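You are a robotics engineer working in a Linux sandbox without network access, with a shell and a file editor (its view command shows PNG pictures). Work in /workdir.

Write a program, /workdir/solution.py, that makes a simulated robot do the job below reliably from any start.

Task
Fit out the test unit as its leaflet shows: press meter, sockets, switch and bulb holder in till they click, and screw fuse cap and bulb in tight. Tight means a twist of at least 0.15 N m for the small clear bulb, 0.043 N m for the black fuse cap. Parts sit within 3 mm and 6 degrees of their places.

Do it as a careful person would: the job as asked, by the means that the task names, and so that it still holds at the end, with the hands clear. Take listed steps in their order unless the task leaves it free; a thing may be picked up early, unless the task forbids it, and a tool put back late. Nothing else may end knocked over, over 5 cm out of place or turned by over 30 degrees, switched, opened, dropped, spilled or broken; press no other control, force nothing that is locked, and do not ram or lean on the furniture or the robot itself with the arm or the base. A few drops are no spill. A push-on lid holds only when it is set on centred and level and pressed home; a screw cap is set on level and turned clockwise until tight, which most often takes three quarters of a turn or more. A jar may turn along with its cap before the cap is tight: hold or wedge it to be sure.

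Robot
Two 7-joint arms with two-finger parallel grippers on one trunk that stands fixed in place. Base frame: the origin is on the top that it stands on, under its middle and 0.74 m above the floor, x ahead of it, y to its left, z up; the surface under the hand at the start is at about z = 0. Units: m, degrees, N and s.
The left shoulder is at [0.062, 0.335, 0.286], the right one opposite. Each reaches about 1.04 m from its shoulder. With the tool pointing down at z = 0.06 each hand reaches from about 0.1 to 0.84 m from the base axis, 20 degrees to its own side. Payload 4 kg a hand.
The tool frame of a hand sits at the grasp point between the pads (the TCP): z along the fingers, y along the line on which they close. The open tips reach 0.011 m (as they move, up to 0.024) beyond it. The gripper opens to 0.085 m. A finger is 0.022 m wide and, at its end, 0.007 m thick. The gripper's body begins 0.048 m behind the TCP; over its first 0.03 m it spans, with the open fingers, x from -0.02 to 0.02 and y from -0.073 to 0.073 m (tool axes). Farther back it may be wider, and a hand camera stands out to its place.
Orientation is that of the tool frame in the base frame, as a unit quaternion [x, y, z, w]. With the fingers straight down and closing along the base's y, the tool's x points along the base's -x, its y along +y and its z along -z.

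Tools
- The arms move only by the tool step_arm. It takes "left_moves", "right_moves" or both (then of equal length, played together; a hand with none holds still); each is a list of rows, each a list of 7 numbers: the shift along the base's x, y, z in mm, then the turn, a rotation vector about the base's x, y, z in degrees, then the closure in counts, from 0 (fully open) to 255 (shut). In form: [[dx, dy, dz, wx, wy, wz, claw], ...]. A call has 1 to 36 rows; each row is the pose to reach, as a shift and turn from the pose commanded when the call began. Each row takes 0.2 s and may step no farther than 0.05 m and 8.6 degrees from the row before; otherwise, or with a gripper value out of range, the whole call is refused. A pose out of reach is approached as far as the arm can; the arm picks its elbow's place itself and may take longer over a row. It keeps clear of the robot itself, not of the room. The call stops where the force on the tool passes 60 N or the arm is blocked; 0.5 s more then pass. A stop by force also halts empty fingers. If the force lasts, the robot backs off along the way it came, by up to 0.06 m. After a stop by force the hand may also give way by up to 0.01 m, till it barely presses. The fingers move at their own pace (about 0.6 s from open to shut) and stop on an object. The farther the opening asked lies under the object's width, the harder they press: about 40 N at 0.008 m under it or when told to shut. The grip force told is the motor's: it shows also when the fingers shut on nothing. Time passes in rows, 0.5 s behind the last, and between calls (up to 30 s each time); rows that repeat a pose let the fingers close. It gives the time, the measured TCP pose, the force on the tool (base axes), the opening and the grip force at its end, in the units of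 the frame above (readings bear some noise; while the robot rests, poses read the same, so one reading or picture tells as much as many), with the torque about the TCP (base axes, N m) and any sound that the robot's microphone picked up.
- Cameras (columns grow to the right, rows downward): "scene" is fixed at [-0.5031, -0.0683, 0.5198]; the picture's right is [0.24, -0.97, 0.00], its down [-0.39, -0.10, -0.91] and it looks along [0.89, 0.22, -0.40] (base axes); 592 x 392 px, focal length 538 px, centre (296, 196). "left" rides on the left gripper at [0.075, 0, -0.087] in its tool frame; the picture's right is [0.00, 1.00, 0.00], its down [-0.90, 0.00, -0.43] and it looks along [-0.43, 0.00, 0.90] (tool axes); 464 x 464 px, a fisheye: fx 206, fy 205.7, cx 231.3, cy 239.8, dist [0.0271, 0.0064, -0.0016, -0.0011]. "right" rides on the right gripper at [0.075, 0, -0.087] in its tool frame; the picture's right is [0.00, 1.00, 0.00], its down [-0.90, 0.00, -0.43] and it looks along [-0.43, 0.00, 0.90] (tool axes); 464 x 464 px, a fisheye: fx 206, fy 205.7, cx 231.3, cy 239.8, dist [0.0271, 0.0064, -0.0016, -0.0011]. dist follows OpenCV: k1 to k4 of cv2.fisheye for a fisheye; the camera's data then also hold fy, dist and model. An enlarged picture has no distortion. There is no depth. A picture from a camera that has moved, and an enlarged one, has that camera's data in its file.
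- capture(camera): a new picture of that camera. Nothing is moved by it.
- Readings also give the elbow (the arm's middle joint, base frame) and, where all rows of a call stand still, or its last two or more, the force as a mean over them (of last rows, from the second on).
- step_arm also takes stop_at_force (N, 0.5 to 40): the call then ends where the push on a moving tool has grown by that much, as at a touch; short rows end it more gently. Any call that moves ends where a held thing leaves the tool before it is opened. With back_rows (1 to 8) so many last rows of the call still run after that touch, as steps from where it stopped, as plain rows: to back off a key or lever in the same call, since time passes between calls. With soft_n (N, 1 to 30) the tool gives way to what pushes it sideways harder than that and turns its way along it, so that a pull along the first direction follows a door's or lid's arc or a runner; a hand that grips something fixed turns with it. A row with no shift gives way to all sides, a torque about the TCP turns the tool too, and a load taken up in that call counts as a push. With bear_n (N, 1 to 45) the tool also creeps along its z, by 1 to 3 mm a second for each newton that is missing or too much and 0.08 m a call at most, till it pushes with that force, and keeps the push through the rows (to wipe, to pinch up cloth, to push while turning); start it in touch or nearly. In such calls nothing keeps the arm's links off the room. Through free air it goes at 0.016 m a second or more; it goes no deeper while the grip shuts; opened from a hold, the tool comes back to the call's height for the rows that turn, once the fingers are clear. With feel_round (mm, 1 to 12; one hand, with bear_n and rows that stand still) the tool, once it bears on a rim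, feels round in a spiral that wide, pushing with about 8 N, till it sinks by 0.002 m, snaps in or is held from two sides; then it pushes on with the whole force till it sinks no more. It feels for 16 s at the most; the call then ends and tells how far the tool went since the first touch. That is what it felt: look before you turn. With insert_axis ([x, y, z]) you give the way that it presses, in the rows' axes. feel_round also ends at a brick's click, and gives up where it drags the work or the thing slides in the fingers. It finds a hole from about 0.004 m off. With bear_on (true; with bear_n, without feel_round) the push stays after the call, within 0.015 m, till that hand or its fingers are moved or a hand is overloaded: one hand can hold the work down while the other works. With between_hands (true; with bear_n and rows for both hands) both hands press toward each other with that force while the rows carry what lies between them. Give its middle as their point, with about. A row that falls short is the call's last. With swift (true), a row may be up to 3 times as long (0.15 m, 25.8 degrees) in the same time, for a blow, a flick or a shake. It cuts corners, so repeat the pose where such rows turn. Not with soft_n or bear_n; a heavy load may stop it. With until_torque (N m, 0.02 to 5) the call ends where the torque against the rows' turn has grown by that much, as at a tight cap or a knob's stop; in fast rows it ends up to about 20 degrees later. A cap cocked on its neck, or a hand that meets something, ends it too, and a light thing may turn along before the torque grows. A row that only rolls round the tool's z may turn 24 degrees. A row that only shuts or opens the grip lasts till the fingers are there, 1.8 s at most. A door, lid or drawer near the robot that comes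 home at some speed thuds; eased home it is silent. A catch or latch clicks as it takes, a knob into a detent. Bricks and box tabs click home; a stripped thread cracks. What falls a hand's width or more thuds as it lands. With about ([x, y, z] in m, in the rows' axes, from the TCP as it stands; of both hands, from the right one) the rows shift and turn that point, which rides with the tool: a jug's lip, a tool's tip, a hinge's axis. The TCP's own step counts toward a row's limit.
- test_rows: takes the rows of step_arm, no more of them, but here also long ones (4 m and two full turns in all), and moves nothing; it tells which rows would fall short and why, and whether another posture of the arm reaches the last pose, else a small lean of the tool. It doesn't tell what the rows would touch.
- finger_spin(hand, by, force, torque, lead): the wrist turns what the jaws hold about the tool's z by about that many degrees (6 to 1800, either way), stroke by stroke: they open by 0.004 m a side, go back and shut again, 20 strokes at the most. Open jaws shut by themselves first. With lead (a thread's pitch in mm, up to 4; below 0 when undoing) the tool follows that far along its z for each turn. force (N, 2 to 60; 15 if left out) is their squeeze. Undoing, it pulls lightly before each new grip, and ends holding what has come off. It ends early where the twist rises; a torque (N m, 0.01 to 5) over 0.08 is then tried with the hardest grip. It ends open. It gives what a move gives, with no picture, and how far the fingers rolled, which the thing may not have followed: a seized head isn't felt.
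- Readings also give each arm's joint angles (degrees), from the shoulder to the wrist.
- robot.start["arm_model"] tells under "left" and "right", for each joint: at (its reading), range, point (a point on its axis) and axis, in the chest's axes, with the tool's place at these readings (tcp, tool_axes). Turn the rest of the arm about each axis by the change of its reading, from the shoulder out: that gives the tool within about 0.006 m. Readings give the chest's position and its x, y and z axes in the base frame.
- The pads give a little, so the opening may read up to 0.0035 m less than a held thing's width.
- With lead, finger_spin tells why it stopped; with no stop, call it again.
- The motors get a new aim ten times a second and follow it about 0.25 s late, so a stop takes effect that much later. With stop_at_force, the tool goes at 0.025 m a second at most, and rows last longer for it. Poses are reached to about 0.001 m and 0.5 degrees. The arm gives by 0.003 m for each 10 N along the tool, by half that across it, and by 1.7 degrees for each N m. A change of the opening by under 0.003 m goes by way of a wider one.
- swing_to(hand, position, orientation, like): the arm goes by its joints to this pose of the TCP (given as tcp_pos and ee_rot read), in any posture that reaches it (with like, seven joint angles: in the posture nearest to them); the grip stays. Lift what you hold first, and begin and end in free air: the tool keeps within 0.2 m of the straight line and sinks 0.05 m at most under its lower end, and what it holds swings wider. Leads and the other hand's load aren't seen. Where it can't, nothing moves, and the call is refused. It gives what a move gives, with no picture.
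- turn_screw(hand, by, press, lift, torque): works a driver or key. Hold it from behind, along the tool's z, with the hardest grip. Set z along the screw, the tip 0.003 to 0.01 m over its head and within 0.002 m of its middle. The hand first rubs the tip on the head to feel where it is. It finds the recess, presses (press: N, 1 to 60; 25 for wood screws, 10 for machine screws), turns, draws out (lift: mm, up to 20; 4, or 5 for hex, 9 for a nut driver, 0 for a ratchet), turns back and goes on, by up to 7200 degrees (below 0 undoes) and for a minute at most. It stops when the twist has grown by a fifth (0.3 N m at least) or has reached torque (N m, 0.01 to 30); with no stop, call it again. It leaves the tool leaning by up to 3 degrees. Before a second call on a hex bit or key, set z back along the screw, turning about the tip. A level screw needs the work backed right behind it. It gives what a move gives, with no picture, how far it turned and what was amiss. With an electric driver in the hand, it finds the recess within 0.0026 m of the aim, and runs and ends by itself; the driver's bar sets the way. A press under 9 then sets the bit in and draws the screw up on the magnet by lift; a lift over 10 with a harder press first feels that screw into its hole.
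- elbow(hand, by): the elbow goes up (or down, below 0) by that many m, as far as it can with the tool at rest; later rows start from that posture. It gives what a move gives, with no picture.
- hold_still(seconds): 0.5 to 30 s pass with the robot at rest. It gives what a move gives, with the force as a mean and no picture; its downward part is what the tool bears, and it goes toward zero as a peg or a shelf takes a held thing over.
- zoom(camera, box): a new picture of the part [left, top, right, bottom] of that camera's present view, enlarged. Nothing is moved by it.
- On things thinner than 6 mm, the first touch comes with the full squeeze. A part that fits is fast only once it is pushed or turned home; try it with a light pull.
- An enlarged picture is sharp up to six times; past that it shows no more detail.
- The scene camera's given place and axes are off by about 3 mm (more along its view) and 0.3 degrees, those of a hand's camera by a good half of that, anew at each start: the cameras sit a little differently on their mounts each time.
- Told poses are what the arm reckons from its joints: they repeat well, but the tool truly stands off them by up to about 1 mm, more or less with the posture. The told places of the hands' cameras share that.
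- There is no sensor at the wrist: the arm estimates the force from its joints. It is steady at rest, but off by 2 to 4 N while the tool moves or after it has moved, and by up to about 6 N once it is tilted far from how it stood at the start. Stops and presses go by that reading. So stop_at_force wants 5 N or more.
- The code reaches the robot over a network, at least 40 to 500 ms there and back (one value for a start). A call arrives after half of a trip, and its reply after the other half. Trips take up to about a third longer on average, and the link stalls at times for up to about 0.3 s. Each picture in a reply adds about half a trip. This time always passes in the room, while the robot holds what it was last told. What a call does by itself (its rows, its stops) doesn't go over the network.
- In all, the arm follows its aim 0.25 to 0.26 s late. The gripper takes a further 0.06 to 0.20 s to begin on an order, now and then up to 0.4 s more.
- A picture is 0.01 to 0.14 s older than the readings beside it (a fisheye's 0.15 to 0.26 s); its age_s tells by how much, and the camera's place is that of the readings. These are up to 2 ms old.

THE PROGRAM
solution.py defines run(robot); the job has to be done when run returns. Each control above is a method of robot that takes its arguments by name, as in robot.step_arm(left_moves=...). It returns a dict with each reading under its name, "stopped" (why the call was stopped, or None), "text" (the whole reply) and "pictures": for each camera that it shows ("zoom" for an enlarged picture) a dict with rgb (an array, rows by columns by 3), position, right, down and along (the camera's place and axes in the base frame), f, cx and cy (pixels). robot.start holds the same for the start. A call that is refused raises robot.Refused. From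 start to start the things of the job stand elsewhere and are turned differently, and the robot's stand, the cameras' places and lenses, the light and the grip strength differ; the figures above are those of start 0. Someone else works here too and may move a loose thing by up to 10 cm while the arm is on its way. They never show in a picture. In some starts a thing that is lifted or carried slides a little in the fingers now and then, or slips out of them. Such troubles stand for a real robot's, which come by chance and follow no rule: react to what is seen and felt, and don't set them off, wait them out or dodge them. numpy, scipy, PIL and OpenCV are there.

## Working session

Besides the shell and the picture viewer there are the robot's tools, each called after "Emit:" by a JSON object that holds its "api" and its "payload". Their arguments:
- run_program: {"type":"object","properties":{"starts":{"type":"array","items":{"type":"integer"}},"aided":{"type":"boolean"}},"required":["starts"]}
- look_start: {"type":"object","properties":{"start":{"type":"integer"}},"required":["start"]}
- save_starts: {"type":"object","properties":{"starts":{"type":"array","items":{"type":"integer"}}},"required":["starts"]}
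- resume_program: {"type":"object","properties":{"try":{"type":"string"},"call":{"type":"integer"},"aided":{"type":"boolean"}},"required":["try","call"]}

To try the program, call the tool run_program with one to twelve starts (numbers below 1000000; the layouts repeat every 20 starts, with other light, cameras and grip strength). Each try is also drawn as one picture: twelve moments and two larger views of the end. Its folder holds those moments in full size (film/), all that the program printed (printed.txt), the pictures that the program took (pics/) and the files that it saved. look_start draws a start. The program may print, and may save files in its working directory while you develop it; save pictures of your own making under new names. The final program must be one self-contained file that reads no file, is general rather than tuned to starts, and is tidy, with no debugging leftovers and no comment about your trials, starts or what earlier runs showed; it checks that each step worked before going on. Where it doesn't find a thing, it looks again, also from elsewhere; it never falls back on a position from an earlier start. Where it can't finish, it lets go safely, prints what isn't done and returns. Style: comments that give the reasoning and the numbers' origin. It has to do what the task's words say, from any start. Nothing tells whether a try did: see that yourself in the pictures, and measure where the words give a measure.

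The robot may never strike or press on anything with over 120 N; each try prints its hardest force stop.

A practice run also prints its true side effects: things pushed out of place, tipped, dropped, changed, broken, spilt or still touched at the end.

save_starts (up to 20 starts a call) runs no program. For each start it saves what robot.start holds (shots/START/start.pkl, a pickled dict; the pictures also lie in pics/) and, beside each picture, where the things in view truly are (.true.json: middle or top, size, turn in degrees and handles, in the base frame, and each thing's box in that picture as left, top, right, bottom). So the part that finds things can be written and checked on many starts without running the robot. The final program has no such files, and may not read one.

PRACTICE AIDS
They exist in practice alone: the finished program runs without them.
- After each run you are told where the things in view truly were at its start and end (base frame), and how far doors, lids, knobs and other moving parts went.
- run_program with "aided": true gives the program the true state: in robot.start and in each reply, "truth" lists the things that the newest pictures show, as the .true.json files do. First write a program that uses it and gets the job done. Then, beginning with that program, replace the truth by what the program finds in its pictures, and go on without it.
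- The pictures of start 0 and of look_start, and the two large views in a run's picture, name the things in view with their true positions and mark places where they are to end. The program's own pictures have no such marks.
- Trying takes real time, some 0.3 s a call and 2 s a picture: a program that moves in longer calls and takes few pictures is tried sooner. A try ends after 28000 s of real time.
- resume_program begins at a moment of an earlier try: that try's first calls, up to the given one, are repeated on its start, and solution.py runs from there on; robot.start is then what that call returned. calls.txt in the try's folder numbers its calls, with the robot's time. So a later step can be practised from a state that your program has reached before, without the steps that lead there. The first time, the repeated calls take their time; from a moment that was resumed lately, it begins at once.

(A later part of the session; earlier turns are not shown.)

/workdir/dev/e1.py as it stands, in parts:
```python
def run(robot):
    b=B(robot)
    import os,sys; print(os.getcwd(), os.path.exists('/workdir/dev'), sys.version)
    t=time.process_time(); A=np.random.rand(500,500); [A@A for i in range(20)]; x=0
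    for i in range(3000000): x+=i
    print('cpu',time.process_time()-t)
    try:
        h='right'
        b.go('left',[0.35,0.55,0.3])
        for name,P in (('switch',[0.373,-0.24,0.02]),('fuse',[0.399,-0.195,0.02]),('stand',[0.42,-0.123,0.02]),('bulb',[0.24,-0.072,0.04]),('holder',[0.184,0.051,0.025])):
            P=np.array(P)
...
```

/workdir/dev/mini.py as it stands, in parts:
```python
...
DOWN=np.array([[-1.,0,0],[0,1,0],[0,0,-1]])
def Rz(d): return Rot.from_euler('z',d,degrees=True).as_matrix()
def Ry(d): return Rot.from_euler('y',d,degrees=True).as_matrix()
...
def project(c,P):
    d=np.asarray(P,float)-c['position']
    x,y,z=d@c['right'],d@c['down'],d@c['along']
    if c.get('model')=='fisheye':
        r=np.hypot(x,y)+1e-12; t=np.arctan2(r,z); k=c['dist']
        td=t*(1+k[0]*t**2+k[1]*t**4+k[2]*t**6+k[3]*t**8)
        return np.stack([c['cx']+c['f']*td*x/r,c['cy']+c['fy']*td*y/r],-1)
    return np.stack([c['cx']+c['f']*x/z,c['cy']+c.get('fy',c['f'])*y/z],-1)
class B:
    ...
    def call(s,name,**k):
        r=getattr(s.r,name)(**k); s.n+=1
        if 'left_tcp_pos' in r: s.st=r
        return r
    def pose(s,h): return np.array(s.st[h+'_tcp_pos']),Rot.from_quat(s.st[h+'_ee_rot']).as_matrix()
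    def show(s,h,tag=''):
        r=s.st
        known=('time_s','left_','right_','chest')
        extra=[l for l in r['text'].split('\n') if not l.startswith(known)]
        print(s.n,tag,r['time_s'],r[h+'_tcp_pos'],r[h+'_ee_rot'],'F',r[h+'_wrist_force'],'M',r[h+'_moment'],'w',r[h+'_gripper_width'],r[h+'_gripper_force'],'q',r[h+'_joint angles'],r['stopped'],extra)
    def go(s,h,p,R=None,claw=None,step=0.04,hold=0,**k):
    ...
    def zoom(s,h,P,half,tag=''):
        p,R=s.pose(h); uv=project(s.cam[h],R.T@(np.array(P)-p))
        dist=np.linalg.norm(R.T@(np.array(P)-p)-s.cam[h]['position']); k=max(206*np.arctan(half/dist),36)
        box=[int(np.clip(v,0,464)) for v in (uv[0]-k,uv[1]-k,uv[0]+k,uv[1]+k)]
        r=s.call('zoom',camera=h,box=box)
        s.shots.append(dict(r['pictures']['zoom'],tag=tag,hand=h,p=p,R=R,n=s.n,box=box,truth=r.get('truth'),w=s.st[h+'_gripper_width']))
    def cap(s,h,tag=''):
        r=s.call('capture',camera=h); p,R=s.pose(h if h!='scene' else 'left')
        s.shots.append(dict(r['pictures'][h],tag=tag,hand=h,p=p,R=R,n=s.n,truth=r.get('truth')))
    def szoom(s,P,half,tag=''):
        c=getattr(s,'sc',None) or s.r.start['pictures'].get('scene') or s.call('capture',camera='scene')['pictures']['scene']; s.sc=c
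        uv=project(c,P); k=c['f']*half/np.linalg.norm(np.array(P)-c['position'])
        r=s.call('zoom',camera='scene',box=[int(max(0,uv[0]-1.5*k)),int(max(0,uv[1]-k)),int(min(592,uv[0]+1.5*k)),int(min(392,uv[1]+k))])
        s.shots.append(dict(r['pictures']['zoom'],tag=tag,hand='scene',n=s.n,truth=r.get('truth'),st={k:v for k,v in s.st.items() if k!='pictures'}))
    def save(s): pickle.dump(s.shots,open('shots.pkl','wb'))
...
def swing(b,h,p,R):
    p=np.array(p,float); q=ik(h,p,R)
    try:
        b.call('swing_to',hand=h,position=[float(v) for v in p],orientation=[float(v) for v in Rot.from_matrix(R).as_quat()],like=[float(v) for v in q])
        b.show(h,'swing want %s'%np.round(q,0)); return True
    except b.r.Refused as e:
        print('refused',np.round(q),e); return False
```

```bash
cd /workdir; cat > dev/e2.py <<'E'
def run(robot):
    b=B(robot)
    try:
        sc=robot.start['pictures']['scene']['position']
        if sc[2]>0.9: unit(b)
        elif sc[0]<0.5: hand(b,sc)
        else:
            swing(b,'left',[0.2,0.55,0.3],Rz(150)@DOWN)
            b.szoom([0,0,0.1],0.12,'pole'); b.szoom([-0.05,0,0.3],0.3,'pole')
            swing(b,'right',[0.2,-0.15,0.33],Rz(-90)@DOWN); b.cap('right'); print(b.shots[-1]['truth'])
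            b.szoom([0.435,-0.15,0.13],0.2,'leaflet')
    finally:
        b.save()
def hand(b,sc):
    h='left'; P=np.array([sc[0],0.5,0.36])
    swing(b,h,P,Rz(180)@DOWN)
    for c in (0,80,130,200,255):
        b.go(h,P,Rz(180)@DOWN,claw=c,hold=2); b.szoom(P+[0,0,0.03],0.075,'front')
    b.go(h,P-[0,0,0.12],Rz(180)@DOWN); b.szoom(P,0.16,'front')
    swing(b,h,P-[0,0,0.12],Rz(90)@DOWN); b.szoom(P,0.16,'side');  b.szoom(P-[0,0,0.07],0.085,'side')
    swing(b,h,[0.4,0.52,0.1],Rz(90)@DOWN)
    for c in (255,200,150,100,0):
        b.go(h,[0.4,0.52,0.03],Rz(90)@DOWN,claw=c,hold=3)
        b.go(h,[0.4,0.52,0.0],Rz(90)@DOWN,step=0.001,stop_at_force=6)
        b.call('hold_still',seconds=0.5); b.show(h,'touch')
    b.go(h,[0.4,0.52,0.2])
def unit(b):
    U=np.array([0.37,0.10,0.06])
    swing(b,'left',[0.2,0.55,0.3],Rz(150)@DOWN)
    h='right'
    for yaw in (0,-90,-180,-270):
        swing(b,h,U+[-0.02,0,0.13],Rz(yaw)@DOWN); b.call('hold_still',seconds=0.5); b.zoom(h,U,0.125,'unit')
    for dx,dy in ((-0.03,-0.05),(-0.03,0.04),(0.035,0.05),(0.035,-0.05)):
        for yaw in (0,-90,-180,-270):
            swing(b,h,U+[dx,dy,0.08],Rz(yaw)@DOWN); b.call('hold_still',seconds=0.5); b.zoom(h,U+[dx,dy,0],0.055,'unitpart')
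    swing(b,h,[0.25,0.1,0.15],Rz(0)@DOWN); b.call('hold_still',seconds=0.5); b.zoom(h,U+[-0.05,0,-0.02],0.135,'unitside')
    for name,P in (('white',[0.458,0.247,0.02]),('black',[0.374,0.264,0.02]),('meter',[0.212,0.201,0.02]),('holder',[0.184,0.051,0.025]),('bulb',[0.24,-0.072,0.045]),('stand',[0.42,-0.123,0.02]),('fuse',[0.399,-0.195,0.02]),('switch',[0.373,-0.24,0.015])):
        P=np.array(P); half=0.06 if name in('stand',) else 0.045 if name in('bulb','meter') else 0.033
        p,R=b.pose(h); b.go(h,[p[0],p[1],0.16])
        if name in ('white','black'): continue
        for yaw in (-20,-140,-260):
            swing(b,h,P+[0,0,0.09],Rz(yaw)@DOWN); b.call('hold_still',seconds=0.5); b.zoom(h,P,half,name)
            if name!='stand':
                b.go(h,P+[0,0,0.035 if name!='bulb' else 0.02]-(Rz(yaw)[:,0]*0.03 if name!='bulb' else 0)); b.call('hold_still',seconds=0.5); b.zoom(h,P,half,name)
                b.go(h,P+[0,0,0.09])
    swing(b,h,[0.2,-0.25,0.35],Rz(-90)@DOWN)
    h='left'
    for name,P in (('white',[0.458,0.247,0.02]),('black',[0.374,0.264,0.02])):
        P=np.array(P); half=0.033
        for yaw in (20,110,290):
            swing(b,h,P+[0,0,0.09],Rz(yaw)@DOWN); b.call('hold_still',seconds=0.5); b.zoom(h,P,half,name)
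            b.go(h,P+[0,0,0.06]-Rz(yaw)[:,0]*0.06); b.call('hold_still',seconds=0.5); b.zoom(h,P,half,name)
            b.go(h,P+[0,0,0.09])
    swing(b,h,[0.33,0.15,0.25],Rz(20)@DOWN); b.call('hold_still',seconds=0.5); b.cap(h,'leaflet')
    swing(b,h,[0.36,0.15,0.25],Rz(0)@Ry(-45)@DOWN); b.call('hold_still',seconds=0.5); b.cap(h,'leaflet')
    swing(b,h,[0.5,0.5,0.25],Rz(-90)@DOWN); b.call('hold_still',seconds=0.5); b.cap(h,'leaflet')
E
cat dev/mini.py dev/e2.py > solution.py
```

```text
(no output)
```

Emit:
{"api": "run_program", "payload": {"starts": [7,11,14], "aided": true}}

```text
start 7: the program ran to its end; ended at 61 s after 33 calls; force stops 0; side effects: none; picture: runs/005_start7/film.png
truly, at the start (base frame, m): panel meter middle [0.365, 0.388, 0.015], turned 100.0 degrees; black socket module middle [0.251, 0.253, 0.015], turned -27.0 degrees; white socket module middle [0.529, 0.404, 0.015], turned 172.0 degrees; red switch module middle [0.082, -0.027, 0.013], turned -166.0 degrees; black fuse cap middle [0.157, 0.069, 0.017], turned 138.0 degrees; white bulb holder middle [0.217, 0.024, 0.019], turned 161.0 degrees; small clear bulb middle [0.11, 0.135, 0.037], turned -137.0 degrees; test unit leaflet middle [0.466, 0.003, 0.133], turned -140.0 degrees; bulb stand middle [0.175, -0.066, 0.013], turned -135.0 degrees
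truly, at the end (base frame, m): panel meter middle [0.365, 0.388, 0.015], turned 100.0 degrees; black socket module middle [0.251, 0.253, 0.015], turned -27.0 degrees; white socket module middle [0.529, 0.404, 0.015], turned 172.0 degrees; red switch module middle [0.082, -0.027, 0.013], turned -166.0 degrees; black fuse cap middle [0.157, 0.069, 0.017], turned 138.0 degrees; white bulb holder middle [0.217, 0.024, 0.019], turned 161.0 degrees; small clear bulb middle [0.11, 0.135, 0.037], turned -137.0 degrees; test unit leaflet middle [0.466, 0.003, 0.133], turned -140.0 degrees; bulb stand middle [0.175, -0.066, 0.013], turned -135.0 degrees
 [0.3997, 0.5196, 0.0231] [0.71, -0.705, -0.001, -0.001] F [-1.3, 0.3, -1.0] M [-0.07, -0.05, 0.07] w 0.0348 0.2 q [-29.6, 37.8, -0.5, 117.6, 1.2, 24.5, 117.7] None []
27 go err [ 0.1  0.  -0.1] 0.40 45.9 [0.4001, 0.52, 0.0299] [-0.706, 0.708, -0.001, -0.003] F [-1.1, 0.8, -2.0] M [-0.14, 0.0, -0.02] w 0.052 0.1 q [-30.5, 37.0, -1.3, 117.0, 1.2, 26.2, 118.4] None ["left joints allow a turn about the tool's z of: [120.0, -360.0]"]
28 go err [ 0.4  0.  20.6] 0.40 49.4 [0.4004, 0.52, 0.0206] [-0.706, 0.708, -0.001, -0.003] F [-2.3, 0.7, -0.8] M [-0.14, -0.2, -0.03] w 0.052 0.4 q [-30.5, 38.3, -1.3, 117.2, 1.4, 24.7, 118.2] stopped in row 14 (left hand): the force on the tool changed by as much as was asked; the commanded pose now lies on the row's line, as far along as the tool got ["left joints allow a turn about the tool's z of: [120.0, -360.0]", "stopped in row 14 (left hand): the force on the tool changed by as much as was asked; the commanded pose now lies on the row's line, as far along as the tool got"]
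29 touch 50.6 [0.4004, 0.52, 0.0206] [-0.706, 0.708, -0.001, -0.003] F [-2.2, 0.6, -0.9] M [-0.14, -0.16, -0.04] w 0.052 0.0 q [-30.5, 38.3, -1.3, 117.2, 1.4, 24.7, 118.2] None []
30 go err [-0.5  0.1 -0.1] 0.40 52.1 [0.3995, 0.5201, 0.0299] [-0.706, 0.708, 0.001, 0.003] F [0.2, 0.2, -2.3] M [-0.03, 0.11, -0.01] w 0.0848 0.0 q [-30.0, 36.8, -1.0, 117.6, 1.8, 25.4, 117.7] None ["left joints allow a turn about the tool's z of: [120.0, -360.0]"]
31 go err [ 0.  -0.4 11. ] 0.16 57.5 [0.4, 0.5196, 0.011] [-0.707, 0.707, 0.001, 0.001] F [-0.5, 0.5, 0.1] M [-0.06, -0.04, -0.08] w 0.0853 0.2 q [-29.9, 39.5, -1.0, 117.8, 2.1, 22.5, 117.3] stopped in row 23 (left hand): the force on the tool changed by as much as was asked; the commanded pose now lies on the row's line, as far along as the tool got ["left joints allow a turn about the tool's z of: [120.0, -360.0]", "stopped in row 23 (left hand): the force on the tool changed by as much as was asked; the commanded pose now lies on the row's line, as far along as the tool got"]
32 touch 58.7 [0.4, 0.5196, 0.011] [-0.707, 0.707, 0.001, 0.001] F [-0.6, 0.2, 0.3] M [-0.04, -0.04, -0.06] w 0.0853 0.7 q [-29.9, 39.5, -1.0, 117.9, 2.1, 22.5, 117.3] None []
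33 go err [-0.1  0.6  0.1] 0.38 60.4 [0.3999, 0.5206, 0.2001] [-0.706, 0.708, 0.001, 0.004] F [-0.6, 1.0, -2.0] M [-0.14, -0.03, 0.06] w 0.0848 0.1 q [-32.2, 17.8, -3.7, 106.6, 1.7, 55.3, 117.8] None ["left joints allow a turn about the tool's z of: [130.0, -360.0]"]

start 11: the program ran to its end; ended at 545 s after 238 calls; force stops 0; side effects: none; picture: runs/005_start11/film.png
truly, at the start (base frame, m): panel meter middle [0.212, 0.201, 0.015], turned -43.0 degrees; black socket module middle [0.374, 0.264, 0.015], turned -90.0 degrees; white socket module middle [0.458, 0.247, 0.015], turned -161.0 degrees; red switch module middle [0.373, -0.24, 0.013], turned -139.0 degrees; black fuse cap middle [0.399, -0.195, 0.017], turned 170.0 degrees; white bulb holder middle [0.184, 0.051, 0.019], turned 39.0 degrees; small clear bulb middle [0.24, -0.072, 0.037], turned 37.0 degrees; bulb stand middle [0.42, -0.123, 0.013], turned -90.0 degrees; test unit leaflet middle [0.614, 0.102, 0.133], turned -90.0 degrees
truly, at the end (base frame, m): panel meter middle [0.181, 0.14, 0.015], turned -35.0 degrees; black socket module middle [0.374, 0.264, 0.015], turned -90.0 degrees; white socket module middle [0.458, 0.247, 0.015], turned -161.0 degrees; red switch module middle [0.373, -0.24, 0.013], turned -139.0 degrees; black fuse cap middle [0.399, -0.195, 0.017], turned 170.0 degrees; white bulb holder middle [0.184, 0.051, 0.019], turned 39.0 degrees; small clear bulb middle [0.24, -0.072, 0.037], turned 37.0 degrees; bulb stand middle [0.42, -0.123, 0.013], turned -90.0 degrees; test unit leaflet middle [0.614, 0.102, 0.133], turned -90.0 degrees
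3] None ["left joints allow a turn about the tool's z of: [110.0, -360.0]"]
215 go err [ 0.2 -0.6 -0.2] 0.16 490.8 [0.3742, 0.2634, 0.1098] [-0.175, 0.985, 0.0, -0.001] F [-0.1, 0.7, -0.7] M [-0.33, -0.11, 0.0] w 0.0852 0.1 q [11.0, 20.4, -0.8, 125.7, 0.4, 34.0, 147.7] None ["left joints allow a turn about the tool's z of: [100.0, -360.0]"]
216 swing want [ 12.  20.   0. 126.   0.  34.  58.] 496.2 [0.3737, 0.2641, 0.1098] [0.818, -0.575, -0.001, 0.001] F [-0.4, 1.9, -1.4] M [-0.36, 0.11, 0.01] w 0.0852 0.0 q [11.8, 20.4, 0.4, 125.7, -0.4, 34.1, 59.1] None []
219 go err [0.4 0.1 0. ] 0.27 498.8 [0.3949, 0.2077, 0.08] [0.818, -0.575, 0.0, -0.001] F [-0.6, -0.6, -0.8] M [-0.01, 0.07, 0.09] w 0.0852 0.1 q [20.2, 27.5, 0.3, 121.5, 0.0, 30.9, 50.3] None ["left joints allow a turn about the tool's z of: [190.0, -290.0]"]
222 go err [-0.3 -0.4  1. ] 0.34 501.2 [0.3737, 0.2636, 0.111] [0.818, -0.575, 0.003, -0.001] F [1.0, 0.2, -0.1] M [0.0, 0.03, 0.11] w 0.0852 0.1 q [11.2, 20.0, -0.5, 126.1, 0.1, 33.6, 58.4] None ["left joints allow a turn about the tool's z of: [190.0, -310.0]"]
223 swing want [  12.   20.    0.  126.    0.   34. -122.] 511.0 [0.374, 0.2639, 0.1099] [0.574, 0.819, 0.001, 0.0] F [0.7, 1.5, 0.6] M [-0.18, 0.35, 0.22] w 0.0852 0.0 q [13.6, 20.2, 2.5, 126.1, -1.5, 33.7, -120.0] None []
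226 go err [-0.3  0.6 -0.2] 0.26 513.5 [0.3532, 0.321, 0.0798] [0.574, 0.819, 0.0, 0.002] F [-0.5, 0.4, -0.2] M [-0.21, -0.09, -0.08] w 0.0852 0.0 q [3.2, 22.4, 2.4, 132.8, -2.5, 24.7, -108.6] None ["left joints allow a turn about the tool's z of: [360.0, -140.0]"]
229 go err [0.4 0.  0. ] 0.11 515.9 [0.3744, 0.264, 0.11] [0.574, 0.819, 0.002, 0.0] F [-1.2, 1.9, 0.4] M [-0.48, 0.01, 0.03] w 0.0852 0.1 q [14.9, 20.2, 3.9, 126.0, -2.0, 33.8, -119.4] None ["left joints allow a turn about the tool's z of: [360.0, -130.0]"]
230 swing want [ 34.   6.   0. 111.   0.  63. 126.] 529.1 [0.3304, 0.1507, 0.2498] [-0.176, 0.984, -0.002, 0.001] F [0.5, 1.4, -0.1] M [-0.18, 0.14, -0.01] w 0.0852 0.2 q [30.4, 6.2, -3.2, 111.3, 0.4, 62.4, 126.0] None []
233 swing want [ 66.  -1.   0. 140.  69.  44.  60.] 535.0 [0.3601, 0.1498, 0.2498] [-0.001, 0.925, 0.0, 0.38] F [1.4, 1.2, 0.9] M [-0.18, 0.49, 0.08] w 0.0852 0.0 q [49.4, -0.7, -15.6, 139.5, 68.9, 43.0, 60.9] None []
236 swing want [-21.  25.   0.  85.   0.  70. -69.] 543.6 [0.5002, 0.5002, 0.2503] [0.706, 0.708, -0.001, 0.0] F [-0.2, 1.0, -1.2] M [-0.31, 0.09, -0.03] w 0.0852 0.1 q [-21.0, 24.9, 0.4, 85.1, -0.2, 70.2, -68.6] None []

start 14: the program ran to its end; ended at 12 s after 6 calls; force stops 0; side effects: none; picture: runs/005_start14/film.png
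truly, at the start (base frame, m): panel meter middle [0.117, 0.076, 0.015], turned 164.0 degrees; black socket module middle [0.415, 0.126, 0.015], turned -85.0 degrees; white socket module middle [0.314, -0.079, 0.015], turned 160.0 degrees; red switch module middle [0.064, -0.052, 0.013], turned -167.0 degrees; black fuse cap middle [0.244, 0.216, 0.017], turned 153.0 degrees; small clear bulb middle [0.13, -0.071, 0.037], turned 148.0 degrees; test unit leaflet middle [0.435, -0.15, 0.133], turned -135.0 degrees; bulb stand middle [0.139, -0.172, 0.013], turned -135.0 degrees
truly, at the end (base frame, m): panel meter middle [0.117, 0.076, 0.015], turned 164.0 degrees; black socket module middle [0.415, 0.126, 0.015], turned -85.0 degrees; white socket module middle [0.314, -0.079, 0.015], turned 160.0 degrees; red switch module middle [0.064, -0.052, 0.013], turned -167.0 degrees; black fuse cap middle [0.244, 0.216, 0.017], turned 153.0 degrees; white bulb holder middle [-0.061, -0.146, 0.019], turned -75.0 degrees; small clear bulb middle [0.13, -0.071, 0.037], turned 148.0 degrees; bulb stand middle [0.139, -0.172, 0.013], turned -135.0 degrees; test unit leaflet middle [0.435, -0.15, 0.133], turned -135.0 degrees
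1 swing want [-58.  -5.   0. 113.   0.  72.  88.] 4.8 [0.1994, 0.5496, 0.3001] [0.965, -0.261, 0.0, 0.001] F [-0.4, -0.1, 0.5] M [0.08, -0.08, 0.03] w 0.0853 0.0 q [-55.5, -5.4, 2.2, 113.0, 0.2, 72.5, 87.8] None []
4 swing want [ 52. -11.  -0. 112.  -0.  79.  38.] 11.2 [0.1997, -0.15, 0.3299] [0.706, 0.708, 0.0, 0.003] F [0.0, 3.1, -1.5] M [-0.56, -0.1, 0.04] w 0.0853 0.1 q [50.4, -11.0, -1.5, 111.9, 0.0, 79.2, 38.3] None []
[{'name': 'panel meter', 'centre': [0.117, 0.076, 0.015], 'size': [0.055, 0.043, 0.029], 'yaw': 164.0, 'tilt': 0, 'foot_top_z': [0.0, 0.029]}, {'name': 'black socket module', 'centre': [0.415, 0.126, 0.015], 'size': [0.035, 0.039, 0.029], 'yaw': -85.0, 'tilt': 0, 'foot_top_z': [0.0, 0.029]}, {'name': 'white socket module', 'centre': [0.314, -0.079, 0.015], 'size': [0.035, 0.039, 0.029], 'yaw': 160.0, 'tilt': 0, 'foot_top_z': [0.0, 0.029]}, {'name': 'red switch module', 'centre': [0.064, -0.052, 0.013], 'size': [0.019, 0.025, 0.026], 'yaw': -167.0, 'tilt': 0, 'foot_top_z': [0.0, 0.026]}, {'name': 'black fuse cap', 'centre': [0.244, 0.216, 0.017], 'size': [0.016, 0.016, 0.033], 'yaw': 153.0, 'tilt': 0, 'foot_top_z': [0.0, 0.033]}, {'name': 'white bulb holder', 'centre': [-0.061, -0.146, 0.019], 'size': [0.042, 0.042, 0.038], 'yaw': -75.0, 'tilt': 0, 'foot_top_z': [0.0, 0.038]}, {'name': 'small clear bulb', 'centre': [0.13, -0.071, 0.037], 'size': [0.045, 0.045, 0.074], 'yaw': 148.0, 'tilt': 0, 'foot_top_z': [0.0, 0.074]}, {'name': 'bulb stand', 'centre': [0.139, -0.172, 0.013], 'size': [0.096, 0.048, 0.026], 'yaw': -135.0, 'tilt': 0, 'foot_top_z': [0.0, 0.026]}, {'name': 'test unit leaflet', 'centre': [0.435, -0.15, 0.133], 'size': [0.42, 0.193, 0.265], 'yaw': -135.0, 'tilt': 0, 'foot_top_z': [0.0, 0.265]}]
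```

```bash
cd /workdir; grep touch runs/005_start7/printed.txt | cut -c1-150; grep -c refused runs/005_start11/printed.txt; cat > dev/ortho.py <<'E'
import sys; sys.path.insert(0,'/workdir/dev')
from mini import *
def ortho(c,O,U,V,ur,vr,res,grid=0.01,lab=2):
    "picture resampled on the plane O+u U+v V, with grid"
    u=np.arange(ur[0],ur[1],res); v=np.arange(vr[0],vr[1],res)
    P=np.array(O)+u[None,:,None]*np.array(U)+v[:,None,None]*np.array(V)
    m=project(c,P).astype(np.float32)
    im=cv2.remap(np.ascontiguousarray(c['rgb'][...,::-1]),m[...,0]-.5,m[...,1]-.5,cv2.INTER_CUBIC)
    im=(255*(im/255.)**0.7).astype(np.uint8)
    if grid:
        o=im.copy()
        for k in range(int(np.ceil(ur[0]/grid)),int(ur[1]/grid)+1):
            x=int(round((k*grid-ur[0])/res)); cv2.line(o,(x,0),(x,9999),(0,255,255),1)
        for k in range(int(np.ceil(vr[0]/grid)),int(vr[1]/grid)+1):
            x=int(round((k*grid-vr[0])/res)); cv2.line(o,(0,x),(9999,x),(0,255,255),1)
        im=cv2.addWeighted(im,.8,o,.2,0)
        for k in range(int(np.ceil(ur[0]/grid)),int(ur[1]/grid)+1):
            if k%lab==0: cv2.putText(im,'%d'%round(k*grid*1000),(int(round((k*grid-ur[0])/res))-8,10),0,.35,(0,0,255),1)
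        for k in range(int(np.ceil(vr[0]/grid)),int(vr[1]/grid)+1):
            if k%lab==0: cv2.putText(im,'%d'%round(k*grid*1000),(0,int(round((k*grid-vr[0])/res))+4),0,.35,(0,0,255),1)
    return im
def row(ims):
    H=max(i.shape[0] for i in ims); return np.hstack([np.pad(i,((0,H-i.shape[0]),(0,2),(0,0))) for i in ims])
def col(ims):
    W=max(i.shape[1] for i in ims); return np.vstack([np.pad(i,((0,2),(0,W-i.shape[1]),(0,0))) for i in ims])
E
python3 - <<'E'
import sys; sys.path.insert(0,'dev')
from ortho import *
S=pickle.load(open('runs/005_start7/shots.pkl','rb'))
ims=[]
for i,c in enumerate(S):
    p=np.array(c['st']['left_tcp_pos']); R=Rot.from_quat(c['st']['left_ee_rot']).as_matrix()
    print(i,c['st']['left_gripper_width'],np.round(R.T@(c['position']-p),3))
    U=R[:,1] if c['tag']=='front' else R[:,0]
    if i in(0,1,2,3,4): ims.append(ortho(c,p,U,R[:,2],(-.02,.085),(-.1,.035),0.0003))
    elif i==7: ims.append(ortho(c,p,U,R[:,2],(-.08,.12),(-.13,.035),0.0003))
    else: ims.append(ortho(c,p,U,R[:,2],(-.11,.12),(-.28,.035),0.0005))
cv2.imwrite('view/a.png',col([row(ims[:5]),row(ims[5:])]))
E
```

```text
20 touch 33.3 [0.4005, 0.5204, 0.0239] [0.708, -0.706, 0.001, 0.001] F [-1.2, -0.1, -1.3] M [0.0, -0.08, -0.02] w 0.0 31.1 q [-30.2, 37.8, -0.8, 117.2
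23 touch 38.6 [0.4002, 0.52, 0.0241] [-0.704, 0.71, -0.001, -0.001] F [-1.3, 1.3, -1.2] M [-0.28, 0.01, 0.03] w 0.0179 0.1 q [-30.3, 37.7, -1.1, 117.3
26 touch 44.4 [0.3997, 0.5196, 0.0231] [0.71, -0.705, -0.001, -0.001] F [-1.3, 0.3, -1.0] M [-0.07, -0.05, 0.07] w 0.0348 0.2 q [-29.6, 37.8, -0.5, 11
29 touch 50.6 [0.4004, 0.52, 0.0206] [-0.706, 0.708, -0.001, -0.003] F [-2.2, 0.6, -0.9] M [-0.14, -0.16, -0.04] w 0.052 0.0 q [-30.5, 38.3, -1.3, 117
32 touch 58.7 [0.4, 0.5196, 0.011] [-0.707, 0.707, 0.001, 0.001] F [-0.6, 0.2, 0.3] M [-0.04, -0.04, -0.06] w 0.0853 0.7 q [-29.9, 39.5, -1.0, 117.9, 
0
0 0.0853 [-0.001 -0.547 -0.122]
1 0.0585 [ 0.001 -0.547 -0.122]
2 0.0411 [-0.001 -0.546 -0.122]
3 0.0185 [-0.    -0.547 -0.121]
4 0.0 [ 0.001 -0.547 -0.121]
5 0.0 [-0.002 -0.546 -0.243]
6 0.0 [-0.547 -0.001 -0.242]
7 0.0 [-0.547 -0.001 -0.242]
```

View /workdir/view/a.png

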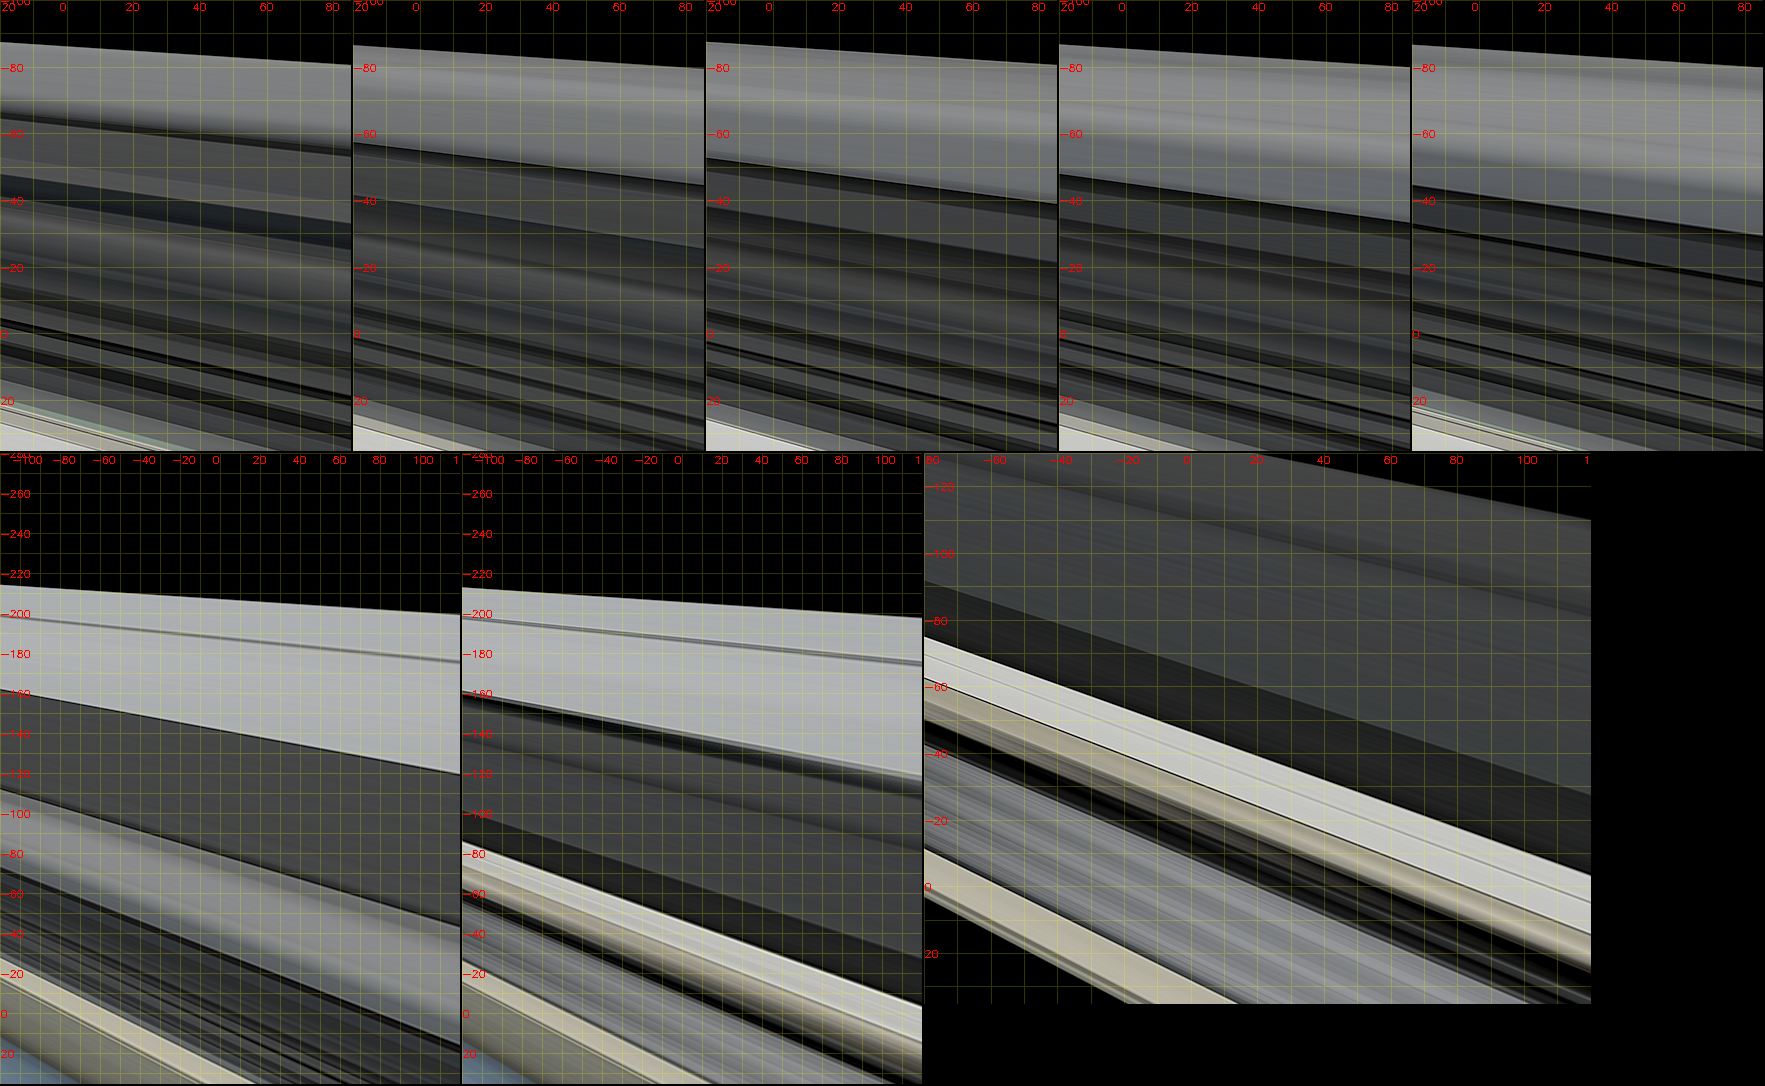

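```bash
cd /workdir; cat > dev/e3.py <<'E'
def run(robot):
    b=B(robot); b.show=lambda *a:None
    sc=robot.start['pictures']['scene']['position']
    h='left'; P=np.array([sc[0],0.55,0.31])
    swing(b,h,P,Rz(90)@DOWN)
    for c in (0,80,130,200):
        b.go(h,P,Rz(90)@DOWN,claw=c,hold=2); b.szoom(P+[0,0,0.03],0.075,'front')
    b.szoom([0,0,0.1],0.12,'pole');b.szoom([0.06,0.33,0.15],0.2,'base')
    b.save()
E
cat dev/mini.py dev/e3.py > solution.py
```

```text
(no output)
```

Emit:
{"api": "run_program", "payload": {"starts": [9], "aided": true}}

```text
start 9: the program ran to its end; ended at 17 s after 11 calls; force stops 0; side effects: none; picture: runs/006_start9/film.png
truly, at the start (base frame, m): panel meter middle [0.405, 0.268, 0.015], turned 73.0 degrees; black socket module middle [0.534, 0.318, 0.015], turned -111.0 degrees; white socket module middle [0.49, 0.213, 0.015], turned -173.0 degrees; red switch module middle [0.249, 0.281, 0.013], turned 136.0 degrees; black fuse cap middle [0.126, 0.062, 0.017], turned -94.0 degrees; white bulb holder middle [0.159, 0.011, 0.019], turned -137.0 degrees; small clear bulb middle [0.158, -0.202, 0.037], turned 120.0 degrees; test unit leaflet middle [0.474, -0.09, 0.133], turned -131.0 degrees; bulb stand middle [0.21, -0.101, 0.013], turned -135.0 degrees
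truly, at the end (base frame, m): panel meter middle [0.405, 0.268, 0.015], turned 73.0 degrees; black socket module middle [0.534, 0.318, 0.015], turned -111.0 degrees; white socket module middle [0.49, 0.213, 0.015], turned -173.0 degrees; red switch module middle [0.249, 0.281, 0.013], turned 136.0 degrees; black fuse cap middle [0.126, 0.062, 0.017], turned -94.0 degrees; white bulb holder middle [0.159, 0.011, 0.019], turned -137.0 degrees; small clear bulb middle [0.158, -0.202, 0.037], turned 120.0 degrees; test unit leaflet middle [0.474, -0.09, 0.133], turned -131.0 degrees; bulb stand middle [0.21, -0.101, 0.013], turned -135.0 degrees
```

```bash
cd /workdir; python3 - <<'E'
import sys; sys.path.insert(0,'dev')
from ortho import *
S=pickle.load(open('runs/005_start7/shots.pkl','rb'))
F=pickle.load(open('runs/006_start9/shots.pkl','rb'))
def o(c,ax,ur,vr,res):
    p=np.array(c['st']['left_tcp_pos']); R=Rot.from_quat(c['st']['left_ee_rot']).as_matrix()
    print(c['st']['left_gripper_width'])
    return ortho(c,p,R[:,ax],R[:,2],ur,vr,res)
a=[o(c,1,(-.02,.085),(-.1,.035),0.0003) for c in F[:4]]
b=[o(S[0],0,(-.08,.12),(-.11,.035),0.0004),o(S[5],0,(-.09,.12),(-.22,.035),0.0005),o(S[6],1,(-.09,.09),(-.22,.035),0.0005)]
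cv2.imwrite('view/a.png',col([row(a),row(b)]))
S=pickle.load(open('runs/005_start14/shots.pkl','rb'))
d=pickle.load(open('shots/11/start.pkl','rb'))['pictures']['scene']
d8=pickle.load(open('shots/13/start.pkl','rb'))['pictures']['scene']
cv2.imwrite('view/b.png',row([ortho(S[0],[0,0,0],[-1,0,0],[0,0,-1],(-.1,.12),(-.22,.03),.0006,.02,1),ortho(S[1],[0,0,0],[-1,0,0],[0,0,-1],(-.1,.25),(-.6,.03),.0015,.05,1),ortho(d,[0,0,0.085],[0,-1,0],[-1,0,0],(-.1,.1),(-.1,.13),.0006,.02,1),S[2]['rgb'][...,::-1]]))
E
```

```text
0.0853
0.0584
0.0413
0.0184
0.0853
0.0
0.0
```

View /workdir/view/a.png

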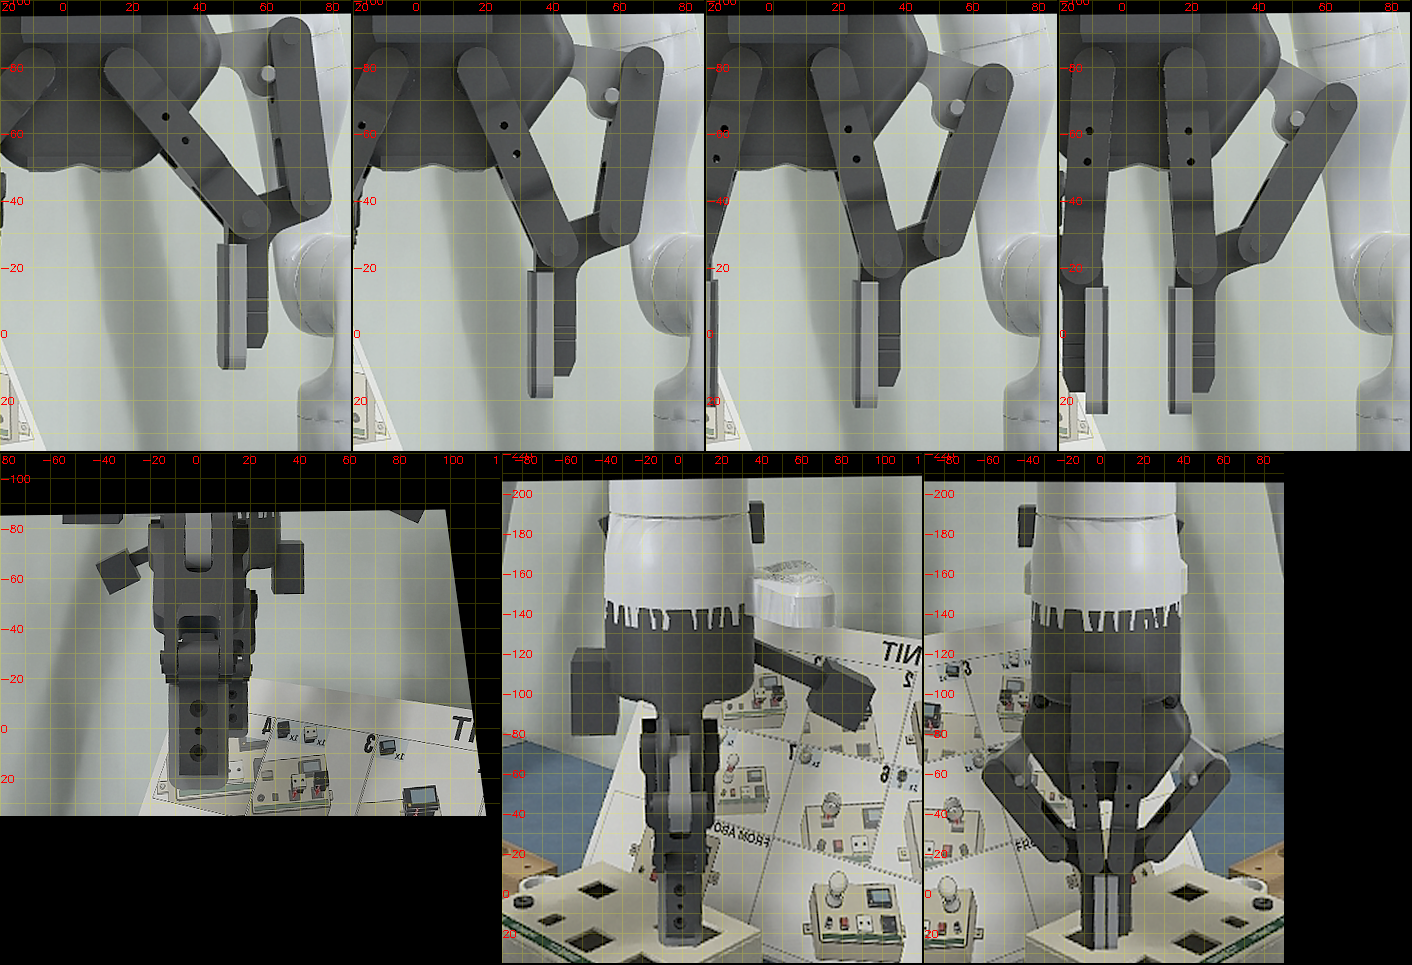

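View /workdir/view/b.png

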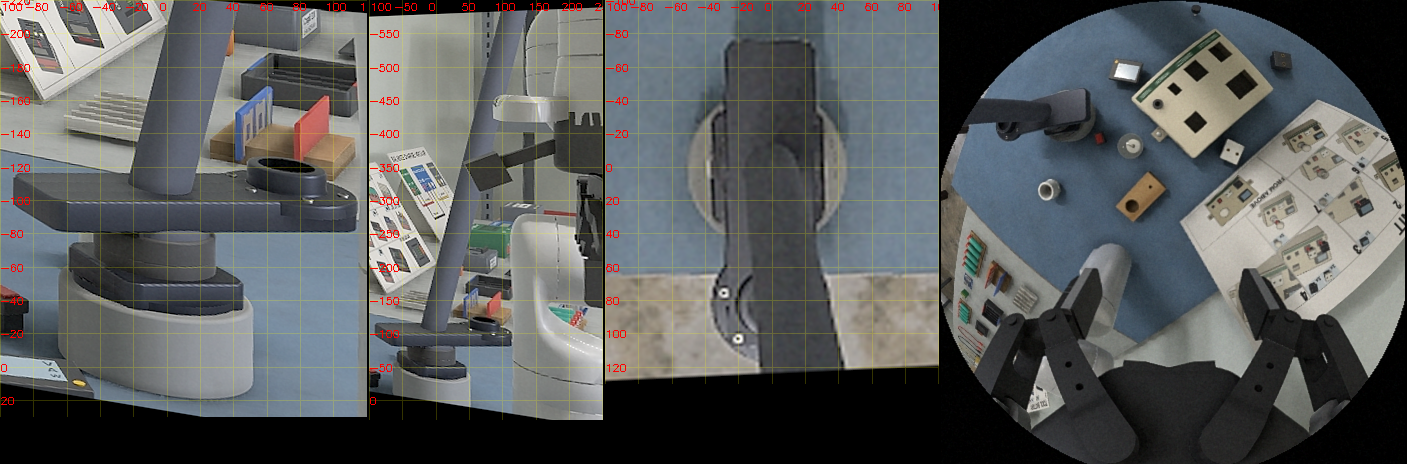

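```bash
cd /workdir
python3 - <<'E'
import sys; sys.path.insert(0,'dev')
from ortho import *
S=pickle.load(open('runs/005_start11/shots.pkl','rb'))
print([(i,c['tag']) for i,c in enumerate(S) if i==0 or S[i-1]['tag']!=c['tag']])
a=ortho(S[0],[0.37,0.1,0.06],[0,-1,0],[-1,0,0],(-.11,.11),(-.09,.09),.0003)
b=ortho(S[2],[0.37,0.1,0.06],[0,-1,0],[-1,0,0],(-.11,.11),(-.09,.09),.0003)
cv2.imwrite('view/a.png',col([row([a,b]),row([S[i]['rgb'][...,::-1] for i in (4,10,13)])]))
for c in S:
    if c['tag']=='meter': print([t['centre'] for t in c['truth'] if 'meter' in t['name']])
E
```

```text
[(0, 'unit'), (4, 'unitpart'), (20, 'unitside'), (21, 'meter'), (27, 'holder'), (33, 'bulb'), (39, 'stand'), (42, 'fuse'), (48, 'switch'), (54, 'white'), (60, 'black'), (66, 'leaflet')]
[[0.212, 0.201, 0.015]]
[[0.181, 0.14, 0.015]]
[[0.181, 0.14, 0.015]]
[[0.181, 0.14, 0.015]]
[[0.181, 0.14, 0.015]]
[[0.181, 0.14, 0.015]]
```

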